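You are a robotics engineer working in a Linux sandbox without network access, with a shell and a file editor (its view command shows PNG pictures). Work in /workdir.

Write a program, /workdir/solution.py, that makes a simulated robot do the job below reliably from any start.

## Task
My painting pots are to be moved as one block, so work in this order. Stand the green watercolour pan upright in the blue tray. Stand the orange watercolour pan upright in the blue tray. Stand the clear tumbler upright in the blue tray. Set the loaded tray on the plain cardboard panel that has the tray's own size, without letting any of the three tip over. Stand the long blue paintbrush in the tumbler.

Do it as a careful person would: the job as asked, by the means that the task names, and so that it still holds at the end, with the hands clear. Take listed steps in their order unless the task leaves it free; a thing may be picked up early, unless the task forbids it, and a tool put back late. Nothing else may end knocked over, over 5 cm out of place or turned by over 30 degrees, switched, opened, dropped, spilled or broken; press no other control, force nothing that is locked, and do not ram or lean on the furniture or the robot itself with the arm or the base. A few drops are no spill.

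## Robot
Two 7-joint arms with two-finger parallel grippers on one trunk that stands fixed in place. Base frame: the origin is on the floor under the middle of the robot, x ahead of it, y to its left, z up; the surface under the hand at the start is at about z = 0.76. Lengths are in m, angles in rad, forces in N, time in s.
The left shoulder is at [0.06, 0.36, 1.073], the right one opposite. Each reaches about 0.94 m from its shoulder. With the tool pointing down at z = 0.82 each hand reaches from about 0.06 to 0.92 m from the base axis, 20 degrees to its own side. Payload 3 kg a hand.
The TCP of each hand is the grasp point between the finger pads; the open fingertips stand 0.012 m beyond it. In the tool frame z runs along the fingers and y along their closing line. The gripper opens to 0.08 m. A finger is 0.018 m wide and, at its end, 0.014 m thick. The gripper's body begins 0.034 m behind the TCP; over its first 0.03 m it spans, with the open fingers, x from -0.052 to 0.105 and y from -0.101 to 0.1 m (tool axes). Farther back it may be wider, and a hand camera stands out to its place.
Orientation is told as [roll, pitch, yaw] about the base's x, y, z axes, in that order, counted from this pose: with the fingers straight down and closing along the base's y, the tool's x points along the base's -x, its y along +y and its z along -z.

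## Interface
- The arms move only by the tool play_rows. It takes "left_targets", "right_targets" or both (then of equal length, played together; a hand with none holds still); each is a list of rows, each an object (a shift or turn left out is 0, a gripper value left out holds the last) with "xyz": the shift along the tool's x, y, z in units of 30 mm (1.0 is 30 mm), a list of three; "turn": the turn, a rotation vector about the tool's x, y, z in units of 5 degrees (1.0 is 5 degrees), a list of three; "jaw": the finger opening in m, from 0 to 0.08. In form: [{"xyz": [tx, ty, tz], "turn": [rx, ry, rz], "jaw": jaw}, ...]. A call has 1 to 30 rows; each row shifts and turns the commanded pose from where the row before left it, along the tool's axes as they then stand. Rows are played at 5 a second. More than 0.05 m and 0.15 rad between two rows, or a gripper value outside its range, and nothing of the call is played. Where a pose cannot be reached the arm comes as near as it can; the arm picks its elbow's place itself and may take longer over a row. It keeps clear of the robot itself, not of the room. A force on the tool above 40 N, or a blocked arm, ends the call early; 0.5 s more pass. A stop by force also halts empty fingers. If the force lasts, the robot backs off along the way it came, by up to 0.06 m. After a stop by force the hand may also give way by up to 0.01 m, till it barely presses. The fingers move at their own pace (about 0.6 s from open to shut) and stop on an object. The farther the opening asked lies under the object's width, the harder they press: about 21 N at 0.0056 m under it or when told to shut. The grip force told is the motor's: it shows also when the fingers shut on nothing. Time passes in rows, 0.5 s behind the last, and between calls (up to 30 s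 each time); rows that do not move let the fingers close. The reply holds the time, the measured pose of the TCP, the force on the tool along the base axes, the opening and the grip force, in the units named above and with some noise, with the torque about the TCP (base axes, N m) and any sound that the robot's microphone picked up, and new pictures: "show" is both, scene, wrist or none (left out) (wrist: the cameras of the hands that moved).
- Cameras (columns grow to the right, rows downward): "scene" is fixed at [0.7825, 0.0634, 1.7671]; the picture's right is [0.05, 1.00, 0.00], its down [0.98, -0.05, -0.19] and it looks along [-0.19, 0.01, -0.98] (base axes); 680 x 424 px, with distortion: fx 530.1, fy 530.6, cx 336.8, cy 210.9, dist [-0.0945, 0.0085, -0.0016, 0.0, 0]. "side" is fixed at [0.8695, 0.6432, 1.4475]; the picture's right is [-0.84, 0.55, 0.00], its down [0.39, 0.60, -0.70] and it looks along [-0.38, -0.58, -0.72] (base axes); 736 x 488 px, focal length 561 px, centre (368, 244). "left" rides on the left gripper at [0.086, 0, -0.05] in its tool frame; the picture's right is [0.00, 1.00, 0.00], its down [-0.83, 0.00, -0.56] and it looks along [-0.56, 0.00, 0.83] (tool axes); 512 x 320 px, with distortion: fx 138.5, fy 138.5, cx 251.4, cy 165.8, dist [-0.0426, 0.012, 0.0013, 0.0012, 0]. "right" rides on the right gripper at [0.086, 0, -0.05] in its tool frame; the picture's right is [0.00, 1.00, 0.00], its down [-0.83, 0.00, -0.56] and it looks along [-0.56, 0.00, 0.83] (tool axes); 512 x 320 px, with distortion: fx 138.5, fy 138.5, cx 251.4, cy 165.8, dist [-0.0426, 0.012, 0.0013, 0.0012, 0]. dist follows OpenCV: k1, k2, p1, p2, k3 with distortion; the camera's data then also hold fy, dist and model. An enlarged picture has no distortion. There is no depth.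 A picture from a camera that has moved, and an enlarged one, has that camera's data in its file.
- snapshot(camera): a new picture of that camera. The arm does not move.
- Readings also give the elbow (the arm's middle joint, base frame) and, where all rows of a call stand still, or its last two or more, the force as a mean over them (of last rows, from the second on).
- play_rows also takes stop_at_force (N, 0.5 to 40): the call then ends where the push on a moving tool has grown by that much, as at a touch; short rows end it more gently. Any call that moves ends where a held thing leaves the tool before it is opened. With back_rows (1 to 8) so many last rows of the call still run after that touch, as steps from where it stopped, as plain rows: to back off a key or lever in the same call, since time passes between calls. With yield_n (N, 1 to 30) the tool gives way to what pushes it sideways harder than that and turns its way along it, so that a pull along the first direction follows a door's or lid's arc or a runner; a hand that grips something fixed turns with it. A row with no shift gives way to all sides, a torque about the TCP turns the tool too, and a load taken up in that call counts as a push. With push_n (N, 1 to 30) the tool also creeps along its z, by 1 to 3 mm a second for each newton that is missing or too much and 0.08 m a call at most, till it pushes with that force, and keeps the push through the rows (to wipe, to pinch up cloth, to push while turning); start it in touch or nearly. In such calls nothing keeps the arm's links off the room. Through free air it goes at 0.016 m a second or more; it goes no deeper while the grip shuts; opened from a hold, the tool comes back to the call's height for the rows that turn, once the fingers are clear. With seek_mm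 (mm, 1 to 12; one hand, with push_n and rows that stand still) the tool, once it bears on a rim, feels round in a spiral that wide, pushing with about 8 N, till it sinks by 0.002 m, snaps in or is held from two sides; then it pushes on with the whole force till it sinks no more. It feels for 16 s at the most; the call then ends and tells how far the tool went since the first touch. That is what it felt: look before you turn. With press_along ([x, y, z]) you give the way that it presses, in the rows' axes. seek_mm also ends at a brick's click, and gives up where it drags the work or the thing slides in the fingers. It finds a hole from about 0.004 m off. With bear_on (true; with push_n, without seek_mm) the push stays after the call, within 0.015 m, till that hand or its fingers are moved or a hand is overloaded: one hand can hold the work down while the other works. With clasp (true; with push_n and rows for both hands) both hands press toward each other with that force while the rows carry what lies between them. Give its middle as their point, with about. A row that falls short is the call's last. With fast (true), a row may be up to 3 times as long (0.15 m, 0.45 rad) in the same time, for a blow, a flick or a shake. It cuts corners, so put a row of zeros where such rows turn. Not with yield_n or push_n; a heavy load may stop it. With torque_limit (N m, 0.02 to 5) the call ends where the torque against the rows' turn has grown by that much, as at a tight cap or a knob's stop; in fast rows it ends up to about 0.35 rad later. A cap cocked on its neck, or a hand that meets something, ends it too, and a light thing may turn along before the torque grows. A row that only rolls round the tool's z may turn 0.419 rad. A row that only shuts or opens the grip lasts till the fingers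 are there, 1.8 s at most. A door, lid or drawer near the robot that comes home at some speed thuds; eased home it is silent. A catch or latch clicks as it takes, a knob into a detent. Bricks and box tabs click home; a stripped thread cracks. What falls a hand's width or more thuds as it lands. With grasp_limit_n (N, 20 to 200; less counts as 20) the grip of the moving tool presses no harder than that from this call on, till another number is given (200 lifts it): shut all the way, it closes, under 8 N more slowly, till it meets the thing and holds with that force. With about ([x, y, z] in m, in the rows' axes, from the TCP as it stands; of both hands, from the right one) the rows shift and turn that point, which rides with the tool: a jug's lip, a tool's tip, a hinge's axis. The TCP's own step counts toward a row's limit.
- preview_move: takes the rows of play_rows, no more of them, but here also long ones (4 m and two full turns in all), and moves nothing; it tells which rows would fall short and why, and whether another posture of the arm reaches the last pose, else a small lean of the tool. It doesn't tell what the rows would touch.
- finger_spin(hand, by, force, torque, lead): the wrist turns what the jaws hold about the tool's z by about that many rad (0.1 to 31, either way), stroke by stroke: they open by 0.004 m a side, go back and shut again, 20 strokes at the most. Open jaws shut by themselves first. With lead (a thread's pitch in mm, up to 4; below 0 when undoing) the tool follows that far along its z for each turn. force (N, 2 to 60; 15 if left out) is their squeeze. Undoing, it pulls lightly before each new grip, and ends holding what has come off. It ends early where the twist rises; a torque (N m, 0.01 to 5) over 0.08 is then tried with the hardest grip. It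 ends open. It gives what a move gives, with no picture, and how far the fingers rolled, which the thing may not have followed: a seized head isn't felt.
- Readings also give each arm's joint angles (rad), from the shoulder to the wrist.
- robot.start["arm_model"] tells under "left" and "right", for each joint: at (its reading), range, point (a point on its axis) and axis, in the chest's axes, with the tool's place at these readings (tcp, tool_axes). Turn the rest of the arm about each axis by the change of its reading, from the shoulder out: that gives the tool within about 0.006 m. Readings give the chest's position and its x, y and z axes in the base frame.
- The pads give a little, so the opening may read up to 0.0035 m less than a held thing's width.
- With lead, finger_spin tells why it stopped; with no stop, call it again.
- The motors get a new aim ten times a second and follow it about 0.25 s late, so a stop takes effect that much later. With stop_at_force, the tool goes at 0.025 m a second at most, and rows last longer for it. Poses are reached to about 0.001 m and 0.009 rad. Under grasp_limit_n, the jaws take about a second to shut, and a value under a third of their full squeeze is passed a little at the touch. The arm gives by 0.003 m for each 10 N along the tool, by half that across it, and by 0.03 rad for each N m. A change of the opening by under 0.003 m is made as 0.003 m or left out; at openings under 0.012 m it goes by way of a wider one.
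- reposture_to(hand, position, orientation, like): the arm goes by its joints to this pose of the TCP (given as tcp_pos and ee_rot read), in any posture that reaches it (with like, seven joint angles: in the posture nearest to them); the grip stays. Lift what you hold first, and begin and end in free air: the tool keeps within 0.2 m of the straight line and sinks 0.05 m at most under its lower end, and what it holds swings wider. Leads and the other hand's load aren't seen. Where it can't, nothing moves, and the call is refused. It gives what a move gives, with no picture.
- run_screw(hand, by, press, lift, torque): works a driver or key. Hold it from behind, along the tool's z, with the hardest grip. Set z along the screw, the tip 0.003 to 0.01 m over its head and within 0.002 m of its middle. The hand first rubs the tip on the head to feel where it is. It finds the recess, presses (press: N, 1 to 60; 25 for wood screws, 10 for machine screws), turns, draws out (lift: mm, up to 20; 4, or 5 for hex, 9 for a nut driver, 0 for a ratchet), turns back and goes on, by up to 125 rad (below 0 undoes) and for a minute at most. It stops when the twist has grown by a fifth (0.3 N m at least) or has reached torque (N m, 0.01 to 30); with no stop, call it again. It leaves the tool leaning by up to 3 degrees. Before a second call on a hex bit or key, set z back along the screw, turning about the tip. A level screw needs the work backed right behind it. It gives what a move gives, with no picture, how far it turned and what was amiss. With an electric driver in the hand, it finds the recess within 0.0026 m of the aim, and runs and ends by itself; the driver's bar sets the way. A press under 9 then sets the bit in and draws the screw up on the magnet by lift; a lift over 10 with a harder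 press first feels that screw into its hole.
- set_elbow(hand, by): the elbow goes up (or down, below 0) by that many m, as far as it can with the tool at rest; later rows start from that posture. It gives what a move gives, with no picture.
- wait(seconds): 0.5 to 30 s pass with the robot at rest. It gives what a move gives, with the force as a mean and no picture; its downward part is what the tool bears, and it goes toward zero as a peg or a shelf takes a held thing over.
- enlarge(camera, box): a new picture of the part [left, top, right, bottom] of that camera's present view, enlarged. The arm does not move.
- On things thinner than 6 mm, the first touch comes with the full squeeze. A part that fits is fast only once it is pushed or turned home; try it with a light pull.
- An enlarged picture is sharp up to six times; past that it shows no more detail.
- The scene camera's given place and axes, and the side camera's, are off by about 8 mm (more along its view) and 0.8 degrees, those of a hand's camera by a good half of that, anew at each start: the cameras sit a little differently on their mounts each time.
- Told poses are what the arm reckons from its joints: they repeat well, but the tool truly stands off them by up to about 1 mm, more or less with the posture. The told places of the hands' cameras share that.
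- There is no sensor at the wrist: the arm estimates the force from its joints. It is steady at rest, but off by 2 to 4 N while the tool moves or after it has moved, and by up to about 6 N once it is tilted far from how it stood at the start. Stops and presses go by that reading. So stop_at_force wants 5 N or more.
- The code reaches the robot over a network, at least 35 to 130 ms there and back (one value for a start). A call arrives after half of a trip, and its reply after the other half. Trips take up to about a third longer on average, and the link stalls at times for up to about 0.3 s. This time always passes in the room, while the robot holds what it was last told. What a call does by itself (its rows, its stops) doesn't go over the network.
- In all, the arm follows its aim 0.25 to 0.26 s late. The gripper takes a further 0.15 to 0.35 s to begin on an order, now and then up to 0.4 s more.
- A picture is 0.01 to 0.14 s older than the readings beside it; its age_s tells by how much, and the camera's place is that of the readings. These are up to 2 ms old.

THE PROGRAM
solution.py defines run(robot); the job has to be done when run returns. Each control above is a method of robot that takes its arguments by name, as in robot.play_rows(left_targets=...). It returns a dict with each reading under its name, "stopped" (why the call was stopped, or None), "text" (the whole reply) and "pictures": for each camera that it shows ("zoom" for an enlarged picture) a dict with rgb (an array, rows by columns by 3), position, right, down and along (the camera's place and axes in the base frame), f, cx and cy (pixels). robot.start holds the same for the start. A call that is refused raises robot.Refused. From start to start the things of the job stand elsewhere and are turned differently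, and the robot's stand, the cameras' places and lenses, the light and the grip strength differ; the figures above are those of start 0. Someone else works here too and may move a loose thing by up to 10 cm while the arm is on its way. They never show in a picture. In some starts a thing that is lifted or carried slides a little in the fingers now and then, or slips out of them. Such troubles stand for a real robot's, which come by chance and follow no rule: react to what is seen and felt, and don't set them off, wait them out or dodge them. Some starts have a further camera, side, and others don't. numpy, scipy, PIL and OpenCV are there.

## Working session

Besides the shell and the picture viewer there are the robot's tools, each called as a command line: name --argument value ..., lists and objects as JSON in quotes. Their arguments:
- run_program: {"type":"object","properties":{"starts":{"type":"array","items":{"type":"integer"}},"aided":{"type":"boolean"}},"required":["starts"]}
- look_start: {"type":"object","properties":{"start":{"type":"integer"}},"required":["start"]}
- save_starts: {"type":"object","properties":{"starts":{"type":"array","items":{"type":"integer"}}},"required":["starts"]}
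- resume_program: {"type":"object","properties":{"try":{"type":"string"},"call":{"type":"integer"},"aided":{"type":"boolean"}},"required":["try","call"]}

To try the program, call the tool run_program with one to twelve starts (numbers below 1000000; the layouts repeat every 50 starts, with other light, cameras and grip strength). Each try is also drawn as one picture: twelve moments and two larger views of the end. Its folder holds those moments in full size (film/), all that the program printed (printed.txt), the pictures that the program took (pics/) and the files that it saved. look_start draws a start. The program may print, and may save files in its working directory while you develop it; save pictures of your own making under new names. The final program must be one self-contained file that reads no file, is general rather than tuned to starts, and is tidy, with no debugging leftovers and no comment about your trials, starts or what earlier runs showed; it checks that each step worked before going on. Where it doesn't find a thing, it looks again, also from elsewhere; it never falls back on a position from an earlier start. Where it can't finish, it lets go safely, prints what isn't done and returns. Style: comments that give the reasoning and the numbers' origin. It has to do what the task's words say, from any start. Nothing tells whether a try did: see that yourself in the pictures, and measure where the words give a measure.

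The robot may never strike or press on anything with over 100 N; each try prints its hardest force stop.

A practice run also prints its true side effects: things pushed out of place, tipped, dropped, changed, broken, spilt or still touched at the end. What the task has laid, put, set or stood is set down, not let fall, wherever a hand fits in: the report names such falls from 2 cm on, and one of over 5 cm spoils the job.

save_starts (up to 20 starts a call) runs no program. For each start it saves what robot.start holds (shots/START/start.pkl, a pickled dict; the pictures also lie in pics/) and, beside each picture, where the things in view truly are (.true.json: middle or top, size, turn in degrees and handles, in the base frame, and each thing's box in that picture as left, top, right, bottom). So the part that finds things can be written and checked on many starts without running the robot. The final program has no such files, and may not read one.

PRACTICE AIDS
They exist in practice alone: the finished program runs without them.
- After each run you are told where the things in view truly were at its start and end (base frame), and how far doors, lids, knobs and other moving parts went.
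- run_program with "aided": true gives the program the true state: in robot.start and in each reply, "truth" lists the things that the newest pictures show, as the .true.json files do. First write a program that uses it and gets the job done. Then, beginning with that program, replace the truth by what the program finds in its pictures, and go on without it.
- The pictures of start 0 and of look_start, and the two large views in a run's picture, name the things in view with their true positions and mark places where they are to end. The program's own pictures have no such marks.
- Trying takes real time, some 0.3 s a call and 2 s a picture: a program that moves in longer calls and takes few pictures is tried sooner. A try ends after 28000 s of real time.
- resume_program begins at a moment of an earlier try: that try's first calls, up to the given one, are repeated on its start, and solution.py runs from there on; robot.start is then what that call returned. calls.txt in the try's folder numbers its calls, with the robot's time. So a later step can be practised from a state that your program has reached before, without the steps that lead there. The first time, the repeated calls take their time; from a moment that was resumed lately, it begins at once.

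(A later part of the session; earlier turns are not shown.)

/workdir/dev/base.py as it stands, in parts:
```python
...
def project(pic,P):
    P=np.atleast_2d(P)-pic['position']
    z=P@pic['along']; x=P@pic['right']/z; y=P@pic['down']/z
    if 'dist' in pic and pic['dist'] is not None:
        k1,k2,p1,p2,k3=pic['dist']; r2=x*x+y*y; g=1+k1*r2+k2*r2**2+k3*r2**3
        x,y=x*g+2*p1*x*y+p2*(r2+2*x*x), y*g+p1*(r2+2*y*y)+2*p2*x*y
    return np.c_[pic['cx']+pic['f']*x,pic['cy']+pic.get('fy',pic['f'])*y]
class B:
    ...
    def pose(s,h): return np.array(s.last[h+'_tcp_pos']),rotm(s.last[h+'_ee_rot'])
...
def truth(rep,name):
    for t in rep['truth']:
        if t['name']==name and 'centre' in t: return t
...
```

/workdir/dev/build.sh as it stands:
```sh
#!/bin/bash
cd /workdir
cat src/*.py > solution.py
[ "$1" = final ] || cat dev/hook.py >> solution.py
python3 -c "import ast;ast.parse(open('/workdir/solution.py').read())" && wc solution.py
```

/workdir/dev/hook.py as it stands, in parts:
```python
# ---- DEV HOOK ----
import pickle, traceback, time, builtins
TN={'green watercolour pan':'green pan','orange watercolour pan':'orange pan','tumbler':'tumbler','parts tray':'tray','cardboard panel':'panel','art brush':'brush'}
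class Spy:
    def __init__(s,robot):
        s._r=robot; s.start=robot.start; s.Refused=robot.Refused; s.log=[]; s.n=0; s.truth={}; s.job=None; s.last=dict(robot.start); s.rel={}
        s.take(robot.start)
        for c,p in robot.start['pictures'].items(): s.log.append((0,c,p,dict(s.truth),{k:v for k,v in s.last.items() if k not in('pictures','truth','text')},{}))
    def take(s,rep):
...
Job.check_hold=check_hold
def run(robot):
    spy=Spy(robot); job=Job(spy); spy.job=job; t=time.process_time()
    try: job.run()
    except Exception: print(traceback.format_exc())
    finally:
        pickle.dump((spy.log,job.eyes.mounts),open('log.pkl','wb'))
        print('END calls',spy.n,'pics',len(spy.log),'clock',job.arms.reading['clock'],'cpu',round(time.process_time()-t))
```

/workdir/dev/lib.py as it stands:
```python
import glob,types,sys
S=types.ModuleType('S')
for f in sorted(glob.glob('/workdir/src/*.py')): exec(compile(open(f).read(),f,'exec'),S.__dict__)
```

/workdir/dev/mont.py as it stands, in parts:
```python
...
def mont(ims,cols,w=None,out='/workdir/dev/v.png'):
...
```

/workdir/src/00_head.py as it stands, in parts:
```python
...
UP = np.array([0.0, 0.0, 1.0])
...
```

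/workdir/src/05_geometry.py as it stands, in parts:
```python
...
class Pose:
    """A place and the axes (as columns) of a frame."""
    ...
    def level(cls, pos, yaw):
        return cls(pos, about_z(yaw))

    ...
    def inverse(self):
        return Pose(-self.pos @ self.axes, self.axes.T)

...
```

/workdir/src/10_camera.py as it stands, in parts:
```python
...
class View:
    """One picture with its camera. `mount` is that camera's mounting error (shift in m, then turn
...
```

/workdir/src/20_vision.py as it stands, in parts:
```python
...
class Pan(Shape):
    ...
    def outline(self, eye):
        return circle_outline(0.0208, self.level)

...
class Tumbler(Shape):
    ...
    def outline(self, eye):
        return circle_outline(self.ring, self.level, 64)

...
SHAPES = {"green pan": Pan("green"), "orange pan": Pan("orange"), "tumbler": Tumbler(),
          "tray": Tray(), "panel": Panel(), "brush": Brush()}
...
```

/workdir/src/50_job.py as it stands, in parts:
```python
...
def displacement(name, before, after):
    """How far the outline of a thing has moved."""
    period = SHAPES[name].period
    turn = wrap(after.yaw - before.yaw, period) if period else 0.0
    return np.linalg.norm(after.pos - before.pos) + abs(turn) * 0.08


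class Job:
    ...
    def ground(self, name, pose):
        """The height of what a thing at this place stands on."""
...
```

run_program --starts '[2,3,4,5]' --aided true

```text
start 2: the program ran to its end; ended at 345 s after 240 calls; force stops 0; side effects: none; picture: runs/009_start2/film.png
truly, at the start (base frame, m): green watercolour pan middle [0.608, 0.443, 0.769], turned 91.0 degrees; parts tray top [0.716, 0.164, 0.764], turned -94.0 degrees; orange watercolour pan middle [0.545, 0.368, 0.769], turned 10.0 degrees; tumbler middle [0.723, 0.018, 0.802], turned 120.0 degrees; parts tray middle [0.716, 0.164, 0.775], turned -94.0 degrees; cardboard panel top [0.65, -0.17, 0.763], turned 54.0 degrees; art brush middle [0.555, 0.122, 0.765], turned -68.0 degrees; water glass top [0.723, 0.018, 0.772], turned 120.0 degrees; cardboard panel middle [0.65, -0.17, 0.761], turned 54.0 degrees; cardboard trimming middle [0.778, 0.03, 0.761], turned -82.0 degrees; cardboard trimming middle [0.785, 0.105, 0.761], turned -102.0 degrees; short craft stick middle [0.855, -0.165, 0.761], turned 0.0 degrees
truly, at the end (base frame, m): green watercolour pan middle [0.672, -0.131, 0.776], turned 60.0 degrees; parts tray top [0.65, -0.169, 0.767], turned -126.0 degrees; orange watercolour pan middle [0.671, -0.179, 0.776], turned -44.0 degrees; tumbler middle [0.616, -0.191, 0.809], turned 91.0 degrees; parts tray middle [0.65, -0.169, 0.778], turned -126.0 degrees; cardboard panel top [0.65, -0.17, 0.763], turned 54.0 degrees; art brush middle [0.625, -0.228, 0.873], turned -74.0 degrees; water glass top [0.616, -0.191, 0.779], turned 91.0 degrees
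truly, parts that move: springy stick end turns from 0 (shut) to 12 (open) degrees: -0 at the start, -0 to -0 on the way, -0 at the end; front note roller turns from 0 (shut) to 360 (open) degrees: 0 at the start, 0 to 0 on the way, 0 at the end
yaw -105.0 tilt 0 z [0.776, 0.807]
   [183] t=268.3 follow at [0.649 0.066 0.799] gap 0.0027
      [185] held tray: centre in tool [ -1.5 -48.1   7.8] yaw -116.0 tilt 1 z [0.775, 0.807]
      [186] held tray: centre in tool [ -1.5 -48.1   7.8] yaw -116.0 tilt 1 z [0.775, 0.807]
   [186] t=271.3 follow at [ 0.63  -0.036  0.799] gap 0.0027
      [188] held tray: centre in tool [ -2.  -48.4   7. ] yaw -126.0 tilt 1 z [0.775, 0.806]
      [189] held tray: centre in tool [ -2.  -48.4   7. ] yaw -126.0 tilt 1 z [0.775, 0.806]
   [189] t=274.3 follow at [ 0.613 -0.14   0.798] gap 0.0027
   [195] t=281.6 release 
      [196] truth green pan: [0.673, -0.131, 0.789] 60.0 -> [0.672, -0.131, 0.776] 60.0 tilt 0
      [196] truth orange pan: [0.671, -0.179, 0.788] -44.0 -> [0.671, -0.179, 0.776] -44.0 tilt 0
      [196] truth tumbler: [0.617, -0.192, 0.822] 91.0 -> [0.616, -0.191, 0.809] 91.0 tilt 0
      [196] truth tray: [0.651, -0.169, 0.791] -126.0 -> [0.65, -0.169, 0.778] -126.0 tilt 0
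   [196] t=281.6 look left tray True err [-1.1 -1.3] -0.2deg
   [197] t=281.6 look left green pan True err [-0.8 -1.7]
   [198] t=281.6 look left orange pan True err [-1.1 -1.3]
   [199] t=281.6 look left tumbler True err [-1.8 -1.6]
Now standing the brush in the tumbler
   [202] t=292.3 look right brush True err [-0.2 -0.2] -0.2deg
   [208] t=299.9 look right brush True err [-0.1 -0.3] -0.2deg
   [213] t=306.6 look right brush True err [-0.2 -0.2] -0.2deg
   [218] t=313.3 look right brush True err [-0.  -0.1] -0.2deg
      [226] held brush: centre in tool [-27.5  -0.2   9.2] yaw -68.0 tilt 3 z [0.76, 0.77]
      [226] SLID brush [ 1.   0.1 -0. ] tilt 3
      [228] held brush: centre in tool [-27.3  -0.    9. ] yaw -68.0 tilt 3 z [0.785, 0.795]
      [228] SLID brush [ 0.9 -0.2 -0. ] tilt 3
   [228] t=324.1 follow at [0.565 0.096 0.799] gap 0.008
   [228] t=324.1 take brush right cost 0.0 yaw 1.95,-0.00->1.83,1.05 gap 0.008
      [231] held brush: centre in tool [-28.2   0.1   9.5] yaw -74.0 tilt 60 z [0.859, 1.058]
   [231] t=330.4 follow at [ 0.632 -0.253  0.987] gap 0.008
      [233] held brush: centre in tool [-27.9   0.8   8.9] yaw -74.0 tilt 60 z [0.867, 1.067]
      [234] held brush: centre in tool [-27.8  -0.2   9.1] yaw -74.0 tilt 60 z [0.867, 1.067]
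      [236] held brush: centre in tool [-27.5  -0.6   9.2] yaw -74.0 tilt 60 z [0.779, 0.98]
      [239] truth brush: [0.625, -0.227, 0.88] -74.0 -> [0.625, -0.228, 0.873] -74.0 tilt 55
END calls 240 pics 109 clock 344.7 cpu 38

start 3: the program ran to its end; ended at 408 s after 275 calls; force stops 0; side effects: none; picture: runs/009_start3/film.png
truly, at the start (base frame, m): green watercolour pan middle [0.676, 0.422, 0.769], turned 1.0 degrees; parts tray top [0.669, 0.19, 0.764], turned 20.0 degrees; orange watercolour pan middle [0.527, 0.479, 0.769], turned 1.0 degrees; tumbler middle [0.672, -0.024, 0.802], turned -147.0 degrees; parts tray middle [0.669, 0.19, 0.775], turned 20.0 degrees; cardboard panel top [0.648, -0.179, 0.763], turned -78.0 degrees; art brush middle [0.557, 0.132, 0.765], turned -88.0 degrees; water glass top [0.672, -0.024, 0.772], turned -147.0 degrees; cardboard panel middle [0.648, -0.179, 0.761], turned -78.0 degrees; cardboard cash card middle [0.8, 0.335, 0.761], turned -95.0 degrees; cardboard strip middle [0.805, 0.44, 0.761], turned -2.0 degrees; cardboard trimming middle [0.778, 0.03, 0.761], turned -82.0 degrees; short craft stick middle [0.855, -0.165, 0.761], turned 0.0 degrees; glue rod middle [0.827, -0.245, 0.763], turned -92.0 degrees; short bamboo peg middle [0.85, -0.195, 0.762], turned -8.0 degrees; glue rod middle [0.829, -0.27, 0.763], turned -89.0 degrees
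truly, at the end (base frame, m): green watercolour pan middle [0.625, 0.178, 0.773], turned 9.0 degrees; parts tray top [0.669, 0.19, 0.764], turned 20.0 degrees; orange watercolour pan middle [0.529, 0.48, 0.769], turned 0.0 degrees; tumbler middle [0.672, -0.024, 0.802], turned -147.0 degrees; parts tray middle [0.669, 0.19, 0.775], turned 20.0 degrees; cardboard panel top [0.648, -0.179, 0.763], turned -78.0 degrees; art brush middle [0.557, 0.132, 0.765], turned -88.0 degrees; water glass top [0.672, -0.024, 0.772], turned -147.0 degrees
truly, parts that move: springy stick end turns from 0 (shut) to 12 (open) degrees: -0 at the start, -0 to -0 on the way, -0 at the end; note flap turns from 0 (shut) to 140 (open) degrees: -0 at the start, -0 to -0 on the way, -0 at the end; front note roller turns from 0 (shut) to 360 (open) degrees: 0 at the start, 0 to 0 on the way, 0 at the end
1 0.167 0.817] gap 0.0422
      [236] held orange pan: centre in tool [-0.1  0.8 10.3] yaw -27.0 tilt 1 z [0.797, 0.816]
      [237] held orange pan: centre in tool [-0.1  0.8 10.3] yaw -27.0 tilt 1 z [0.797, 0.816]
      [238] held orange pan: centre in tool [-0.1  0.8 10.3] yaw -27.0 tilt 1 z [0.797, 0.816]
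   [238] t=350.0 look left tray False 
Trouble: the tray isn't where it should be
      [239] held orange pan: centre in tool [-0.1  0.8 10.3] yaw -27.0 tilt 1 z [0.797, 0.816]
      [240] held orange pan: centre in tool [-0.1  0.8 10.3] yaw -27.0 tilt 1 z [0.797, 0.816]
      [242] t=359.1 STOPPED: stopped in row 6 (left hand): the force on the tool changed by as much as was asked; the commanded pose now lies on the row's line, as far along as the tool got {'left_tcp_pos': [0.5283, 0.4789, 0.7795], 'left_wrist_force': [0.5, 2.2, -0.2], 'left_finger_gap': 0.0422, 'left_grip_force': 40.6}
   [244] t=362.7 release 
      [246] truth orange pan: [0.672, 0.167, 0.807] -27.0 -> [0.528, 0.479, 0.769] 0.0 tilt 0
   [246] t=363.7 look left orange pan True err [-0.2 -0.6]
Now finding the tray
   [251] t=371.0 look left tray True err [-0.4 -1. ] -0.0deg
Now standing the orange pan in the tray
   [253] t=376.2 look left orange pan True err [ 0.3 -0.3]
      [259] held orange pan: centre in tool [ 0.3 -0.7  9.9] yaw 1.0 tilt 0 z [0.76, 0.778]
      [261] held orange pan: centre in tool [ 0.2 -0.2  9.6] yaw 0.0 tilt 1 z [0.784, 0.803]
   [261] t=385.5 follow at [0.528 0.479 0.804] gap 0.0422
   [261] t=385.5 take orange pan left cost 1.4 yaw -1.69,-0.00->-0.91,0.00 gap 0.0422
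      [263] held orange pan: centre in tool [0.3 0.2 9.7] yaw 45.0 tilt 0 z [0.796, 0.815]
   [263] t=390.2 follow at [0.671 0.167 0.816] gap 0.0422
      [264] held orange pan: centre in tool [1.1 0.8 9.7] yaw 45.0 tilt 0 z [0.796, 0.815]
      [265] held orange pan: centre in tool [1.1 0.8 9.7] yaw 45.0 tilt 0 z [0.796, 0.815]
      [266] held orange pan: centre in tool [1.1 0.8 9.7] yaw 45.0 tilt 0 z [0.796, 0.815]
   [266] t=390.2 look left tray False 
Trouble: the tray isn't where it should be
      [267] held orange pan: centre in tool [1.1 0.8 9.7] yaw 45.0 tilt 0 z [0.796, 0.815]
      [268] held orange pan: centre in tool [1.1 0.8 9.7] yaw 45.0 tilt 0 z [0.796, 0.815]
   [272] t=402.4 release 
      [274] truth orange pan: [0.671, 0.168, 0.806] 45.0 -> [0.529, 0.48, 0.769] 0.0 tilt 0
   [274] t=403.5 look left orange pan True err [-0.2 -1. ]
END calls 275 pics 140 clock 407.8 cpu 42

start 4: the program ran to its end; ended at 264 s after 168 calls; force stops 0; side effects: none; picture: runs/009_start4/film.png
truly, at the start (base frame, m): green watercolour pan middle [0.552, 0.403, 0.769], turned 86.0 degrees; parts tray top [0.619, 0.069, 0.764], turned 152.0 degrees; orange watercolour pan middle [0.52, 0.2, 0.769], turned -96.0 degrees; tumbler middle [0.673, -0.113, 0.802], turned 39.0 degrees; parts tray middle [0.619, 0.069, 0.775], turned 152.0 degrees; cardboard panel top [0.566, -0.341, 0.763], turned -66.0 degrees; art brush middle [0.5, 0.0, 0.765], turned -90.0 degrees; water glass top [0.673, -0.113, 0.772], turned 39.0 degrees; cardboard strip middle [0.755, 0.34, 0.761], turned -2.0 degrees; cardboard cash card middle [0.75, 0.235, 0.761], turned -95.0 degrees; card banknote middle [0.755, 0.455, 0.76], turned -86.0 degrees; card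 banknote middle [0.825, 0.46, 0.76], turned -93.0 degrees; cardboard cash card middle [0.765, 0.125, 0.761], turned -82.0 degrees; front note roller middle [0.894, 0.305, 0.792], turned to 0.0 degrees (shut 0.0, open 360.0); cardboard trimming middle [0.728, -0.07, 0.761], turned -82.0 degrees; cardboard panel middle [0.566, -0.341, 0.761], turned -66.0 degrees
truly, at the end (base frame, m): green watercolour pan middle [0.659, 0.043, 0.773], turned 83.0 degrees; parts tray top [0.619, 0.069, 0.764], turned 152.0 degrees; orange watercolour pan middle [0.636, 0.085, 0.773], turned -99.0 degrees; tumbler middle [0.582, 0.076, 0.806], turned 36.0 degrees; parts tray middle [0.619, 0.069, 0.775], turned 152.0 degrees; cardboard panel top [0.566, -0.341, 0.763], turned -66.0 degrees; art brush middle [0.5, 0.0, 0.765], turned -90.0 degrees; water glass top [0.582, 0.076, 0.776], turned 36.0 degrees; cardboard panel middle [0.566, -0.341, 0.761], turned -66.0 degrees
truly, parts that move: front note roller turns from 0 (shut) to 360 (open) degrees: 0 at the start, 0 to 0 on the way, 0 at the end; confirm push button slides from 0 (shut) to 2 (open) mm: -0 at the start, -0 to -0 on the way, -0 at the end; springy stick end turns from 0 (shut) to 12 (open) degrees: -0 at the start, -0 to -0 on the way, -0 at the end; glue gun trigger slides from 0 (shut) to 9 (open) mm: -0 at the start, -0 to -0 on the way, -0 at the end; note flap turns from 0 (shut) to 140 (open) degrees: -0 at the start, -0 to -0 on the way, -0 at the end
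: [0.658, 0.043, 0.806] 83.0 -> [0.659, 0.043, 0.773] 83.0 tilt 0
   [70] t=128.6 look left tray True err [0.1 0.8] 0.3deg
   [71] t=128.6 look left green pan True err [-0.3  0.9]
Now standing the orange pan in the tray
   [74] t=140.2 look right orange pan True err [1.4 0.5]
   [75] t=140.2 look right tray False 
   [75] t=140.2 look right brush False 
      [81] held orange pan: centre in tool [ 0.4  0.2 10. ] yaw -96.0 tilt 0 z [0.76, 0.778]
      [85] held orange pan: centre in tool [ 0.4 -0.4 10.6] yaw -96.0 tilt 0 z [0.785, 0.804]
   [85] t=151.8 follow at [0.521 0.2   0.805] gap 0.0424
   [85] t=151.8 take orange pan right cost 0.0 yaw 1.47,-0.00->1.40,0.00 gap 0.0424
      [88] held orange pan: centre in tool [0.2 0.2 9.7] yaw -99.0 tilt 1 z [0.799, 0.818]
   [88] t=155.4 follow at [0.635 0.085 0.819] gap 0.0424
      [89] held orange pan: centre in tool [ 0.2  0.2 10.7] yaw -99.0 tilt 1 z [0.799, 0.818]
   [89] t=155.4 watch_tray err [1.1 0.9] 0.2deg
   [95] t=164.0 release 
      [96] truth orange pan: [0.635, 0.085, 0.808] -99.0 -> [0.636, 0.085, 0.773] -99.0 tilt 0
   [96] t=164.0 look right tray True err [1.4 0.6] 0.4deg
   [97] t=164.0 look right orange pan True err [1.4 0.7]
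Now standing the tumbler in the tray
   [99] t=169.1 look right tumbler True err [0.9 0.1]
   [101] t=169.1 look right tray False 
   [101] t=169.1 look right brush False 
      [107] held tumbler: centre in tool [ 0.8  0.1 23.6] yaw 39.0 tilt 0 z [0.76, 0.845]
      [109] held tumbler: centre in tool [ 0.7  0.6 22.8] yaw 39.0 tilt 1 z [0.802, 0.888]
   [109] t=178.5 follow at [ 0.674 -0.113  0.868] gap 0.0619
   [109] t=178.5 take tumbler right cost 0.0 yaw -0.21,-0.00->-0.27,0.00 gap 0.0619
      [111] held tumbler: centre in tool [ 0.5 -0.1 22.8] yaw 36.0 tilt 0 z [0.802, 0.888]
   [111] t=181.7 follow at [0.582 0.076 0.868] gap 0.0619
      [112] held tumbler: centre in tool [ 0.5 -0.1 22.8] yaw 36.0 tilt 0 z [0.802, 0.888]
   [112] t=181.7 watch_tray err [ 2.2 -0.5] 0.4deg
   [119] t=190.7 release 
      [120] truth tumbler: [0.582, 0.076, 0.845] 36.0 -> [0.582, 0.076, 0.806] 36.0 tilt 0
   [120] t=190.7 look right tray True err [ 1.7 -0.2] 0.4deg
   [122] t=190.7 look right tumbler False 
Trouble: the tumbler isn't where it should be
Now finding the tumbler
   [128] t=200.9 look left tumbler False 
   [135] t=211.4 look right tumbler False 
   [140] t=221.2 look left tumbler False 
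Trouble: the tumbler is nowhere to be seen
END calls 168 pics 80 clock 264.4 cpu 32

start 5: the program ran to its end; ended at 140 s after 88 calls; force stops 0; side effects: none; picture: runs/009_start5/film.png
truly, at the start (base frame, m): green watercolour pan middle [0.759, 0.135, 0.769], turned 1.0 degrees; parts tray top [0.74, 0.05, 0.764], turned 0.0 degrees; orange watercolour pan middle [0.614, 0.356, 0.769], turned 95.0 degrees; tumbler middle [0.735, -0.32, 0.802], turned -5.0 degrees; parts tray middle [0.74, 0.05, 0.775], turned 0.0 degrees; cardboard panel top [0.667, -0.463, 0.763], turned 25.0 degrees; art brush middle [0.599, -0.019, 0.765], turned -70.0 degrees; water glass top [0.735, -0.32, 0.772], turned -5.0 degrees; cardboard panel middle [0.667, -0.463, 0.761], turned 25.0 degrees; cardboard cash card middle [0.85, 0.235, 0.761], turned -95.0 degrees; cardboard cash card middle [0.865, 0.125, 0.761], turned -82.0 degrees; cardboard strip middle [0.855, 0.34, 0.761], turned -2.0 degrees; cardboard trimming middle [0.835, 0.005, 0.761], turned -102.0 degrees; cardboard trimming middle [0.87, 0.035, 0.761], turned -55.0 degrees; blank cardboard key middle [0.932, 0.098, 0.761], turned -98.0 degrees; cardboard trimming middle [0.828, -0.07, 0.761], turned -82.0 degrees
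truly, at the end (base frame, m): green watercolour pan middle [0.734, 0.028, 0.773], turned 1.0 degrees; parts tray top [0.74, 0.05, 0.764], turned 0.0 degrees; orange watercolour pan middle [0.62, 0.257, 0.769], turned 97.0 degrees; tumbler middle [0.735, -0.32, 0.802], turned -5.0 degrees; parts tray middle [0.74, 0.05, 0.775], turned 0.0 degrees; cardboard panel top [0.667, -0.463, 0.763], turned 25.0 degrees; art brush middle [0.599, -0.019, 0.765], turned -70.0 degrees; water glass top [0.735, -0.32, 0.772], turned -5.0 degrees; cardboard panel middle [0.667, -0.463, 0.761], turned 25.0 degrees
truly, parts that move: springy stick end turns from 0 (shut) to 12 (open) degrees: -0 at the start, -0 to -0 on the way, -0 at the end; glue gun trigger slides from 0 (shut) to 9 (open) mm: -0 at the start, -0 to -0 on the way, -0 at the end; note flap turns from 0 (shut) to 140 (open) degrees: -0 at the start, -0 to -0 on the way, -0 at the end; front note roller turns from 0 (shut) to 360 (open) degrees: 0 at the start, 0 to 0 on the way, 0 at the end
agreeing {'left': 2444, 'right': 2451, 'scene': 1159, 'side': 1022}
   [14] t=29.3 survey {'tray': 'err [ 1.3 -1.9] -0.2deg', 'panel': 'err [ 3.6 -2. ] 0.2deg', 'brush': 'err [ 1.1 -3.5] 0.3deg', 'green pan': 'err [ 0.8 -0.2]', 'orange pan': 'err [0.  0.3]', 'tumbler': 'err [ 1.2 -2.8]'}
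Now standing the green pan in the tray
   [17] t=62.5 look left green pan True err [ 0.1 -0.5]
      [24] held green pan: centre in tool [ 0.2 -0.3 10.1] yaw 1.0 tilt 0 z [0.76, 0.778]
      [26] held green pan: centre in tool [-0.  -0.3  9.9] yaw 1.0 tilt 0 z [0.785, 0.803]
   [26] t=72.6 follow at [0.759 0.134 0.804] gap 0.0422
   [26] t=72.6 take green pan left cost 0.0 yaw -1.68,-0.00->-1.68,0.00 gap 0.0422
      [28] held green pan: centre in tool [ 0.4  0.1 10.3] yaw 1.0 tilt 1 z [0.797, 0.816]
   [28] t=74.7 follow at [0.735 0.027 0.816] gap 0.0422
      [29] held green pan: centre in tool [ 0.4  0.1 10.3] yaw 1.0 tilt 1 z [0.797, 0.815]
   [29] t=74.7 watch_tray err [ 0.1 -0.1] -0.0deg
   [34] t=82.5 release 
      [35] truth green pan: [0.735, 0.027, 0.806] 1.0 -> [0.734, 0.028, 0.773] 1.0 tilt 0
   [35] t=82.5 look left tray True err [ 0.2 -0.3] 0.1deg
   [36] t=82.5 look left green pan True err [0.1 0.2]
Now standing the orange pan in the tray
   [38] t=87.4 look left orange pan True err [ 0.4 -0.5]
      [41] truth orange pan: [0.614, 0.356, 0.769] 95.0 -> [0.62, 0.257, 0.769] 97.0 tilt 0
   [44] t=93.7 look left orange pan False 
Trouble: the orange pan isn't where it should be
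Now finding the orange pan
   [71] t=123.2 look left orange pan False 
   [76] t=127.4 look left orange pan False 
   [81] t=130.8 look left orange pan False 
Trouble: the orange pan is nowhere to be seen
END calls 88 pics 49 clock 140.3 cpu 28
```

```bash
cd /workdir && cat > dev/view.py <<'E'
import sys,pickle,glob; sys.path.insert(0,'/workdir/dev')
from lib import S; from mont import mont; import numpy as np, cv2
def load(run):
    d=glob.glob(f'/workdir/runs/{run}')[0]
    return pickle.load(open(d+'/log.pkl','rb'))
def truth_pose(t,name):
    mid={'tumbler':0.0425,'tray':0.015,'brush':0.005,'panel':0.0015}.get(name,0.009)
    return S.Pose.level(np.array(t['centre'])-[0,0,mid],np.radians(t['yaw']))
def views(run):
    log,m=load(run)
    return {e[0] if e[0] else e[1]:(S.View(e[2],e[1],m[e[1]]),e) for e in log}
def draw(v,poses,scale=1,col=(0,255,0)):
    im=np.ascontiguousarray(v.rgb[...,::-1].astype(np.uint8))
    for n,p in poses.items():
        for u in v.project(p(S.SHAPES[n].outline(p.inverse()(v.pos))[0])):
            if abs(u).max()<2000: cv2.circle(im,(int(round(u[0])),int(round(u[1]))),0,col,-1)
    return im
if __name__=='__main__':
    ims=[]; cache={}
    for a in sys.argv[2:]:
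        run,ks=a.split(':'); V=cache.setdefault(run,views(run))
        for k in ks.split(','):
            v,e=V[int(k) if k.isdigit() else k]
            im=draw(v,{n:S.Pose(*p) for n,p in e[5].get('things',{}).items()})
            cv2.putText(im,f'{run[-7:]}:{k} {v.camera}',(4,14),0,0.5,(255,255,0),1); ims.append(im)
    mont(ims,int(sys.argv[1]),512)
E
grep -n "False\|Trouble" runs/009_start3/printed.txt | head -8;  grep -n "False\|Trouble" runs/009_start4/printed.txt | head -8; python3 dev/view.py 3 009_start3:236,237,264 009_start4:120,121,122 009_start5:38,43,44
```

```text
5:   [19] t=57.8 look left tray False 
6:   [19] t=57.8 look left orange pan False 
16:   [33] t=71.8 look left tray False 
17:Trouble: the tray isn't where it should be
27:   [49] t=95.8 look left tray False 
37:   [63] t=110.1 look left tray False 
38:Trouble: the tray isn't where it should be
48:   [81] t=137.9 look left tray False 
22:   [38] t=78.0 look left tray False 
23:Trouble: the tray isn't where it should be
47:   [75] t=140.2 look right tray False 
48:   [75] t=140.2 look right brush False 
63:   [101] t=169.1 look right tray False 
64:   [101] t=169.1 look right brush False 
76:   [122] t=190.7 look right tumbler False 
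77:Trouble: the tumbler isn't where it should be
```

View /workdir/dev/v.png

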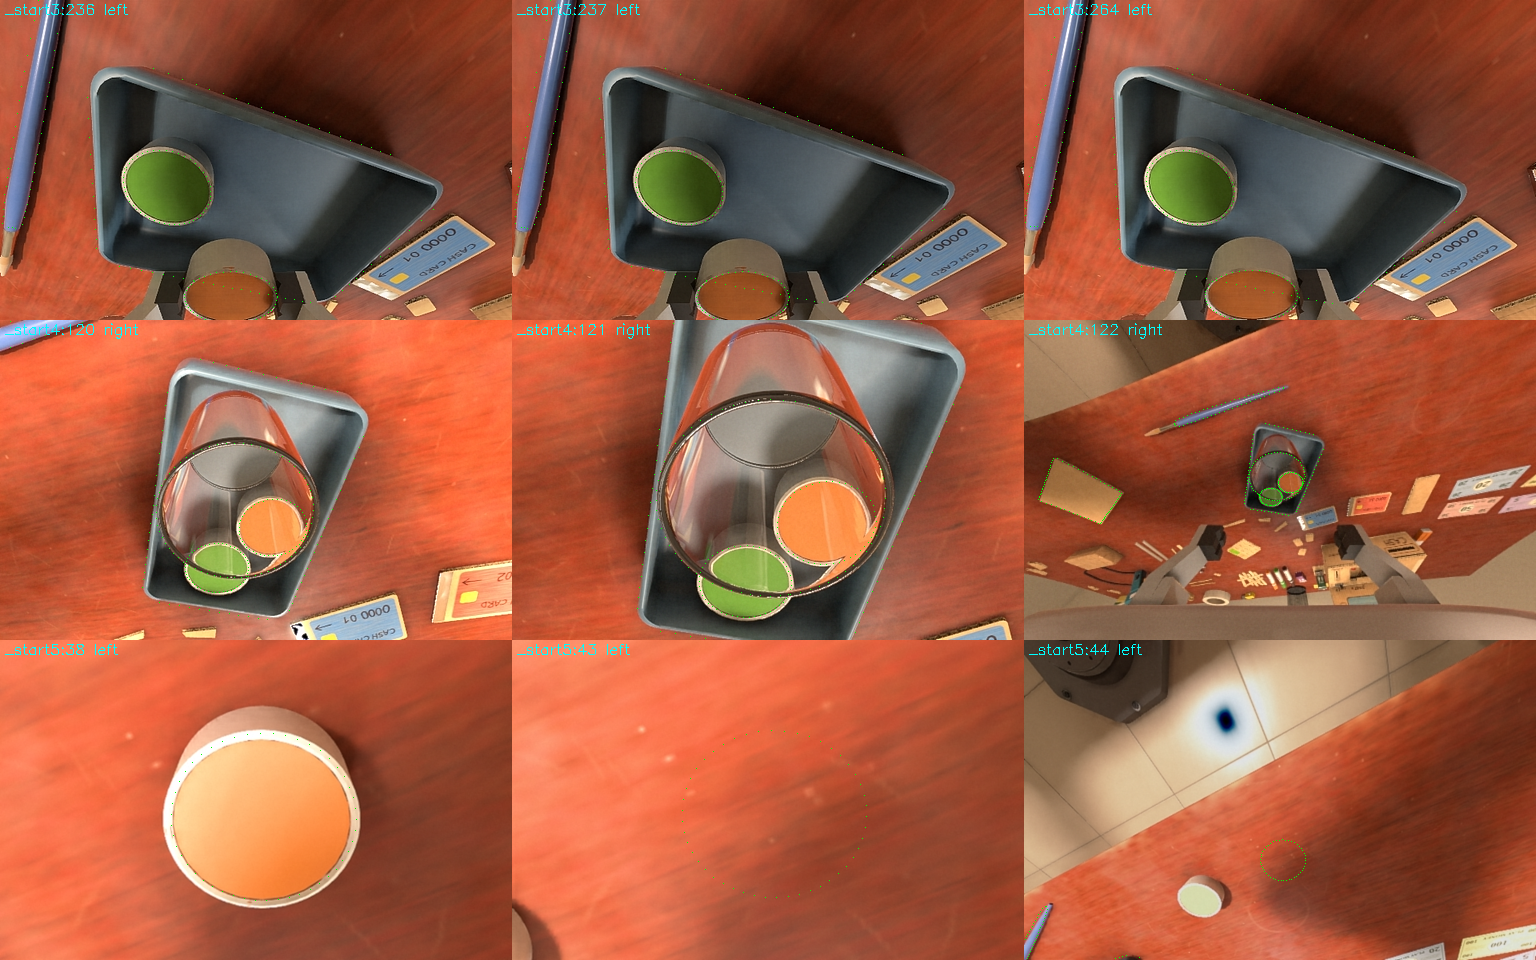

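```bash
cd /workdir && python3 - <<'E'
h=open('dev/hook.py').read()
h=h.replace("import pickle, traceback, time, builtins\n","""import pickle, traceback, time, builtins
_LOG=open('dev.txt','w'); _EV=[]; CHEAT=True
def print(*a):
    s=' '.join(str(x) for x in a); _LOG.write(s+'\\n'); _LOG.flush()
    if any(w in s for w in('Trouble','Traceback','END','Not done','Done')): _EV.append(s[:400 if 'Traceback' not in s else 3000])
""")
h=h.replace('''def run(robot):''','''_sight=Job.sight
def tpose(job,name):
    t=job.arms.robot.truth.get(name)
    if not t or t['tilt']>6: return None
    return Pose.level(np.array(t['centre'])-{'tumbler':0.0425,'tray':0.015,'brush':0.005,'panel':0.0015}.get(name,0.009)*UP,np.radians(t['yaw']))
def sight(self,camera,name,pose,reach,*a,**k):
    spy=self.arms.robot; n0=spy.n
    r=_sight(self,camera,name,pose,reach,*a,**k)
    if spy.n==n0: return r
    spy.sights.append((spy.n,name,pose.pos,pose.axes,reach))
    t=tpose(self,name)
    if t is None: return r
    if r is None and np.abs(t.pos-pose.pos)[:2].max()<reach:
        print(f"      [{spy.n}] MISS {name} reach {reach}")
        if CHEAT: return Pose.level([*t.pos[:2],self.ground(name,t)],t.yaw)
    elif r is not None and displacement(name,t,r)>0.006:
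        print(f"      [{spy.n}] WRONG {name} by {displacement(name,t,r):.4f}")
    return r
Job.sight=sight
def run(robot):''')
h=h.replace("s.rel={}","s.sights=[]")
h=h.replace("pickle.dump((spy.log,job.eyes.mounts),open('log.pkl','wb'))","pickle.dump((spy.log,job.eyes.mounts),open('log.pkl','wb')); pickle.dump(spy.sights,open('sights.pkl','wb'))")
h=h.rstrip()+"\n        builtins.print('\\n'.join(e if len(e)>400 else e[:110] for e in _EV[-6:]))\n"
open('dev/hook.py','w').write(h)
E
dev/build.sh dev
```

```text
 1616  9540 79887 solution.py
```

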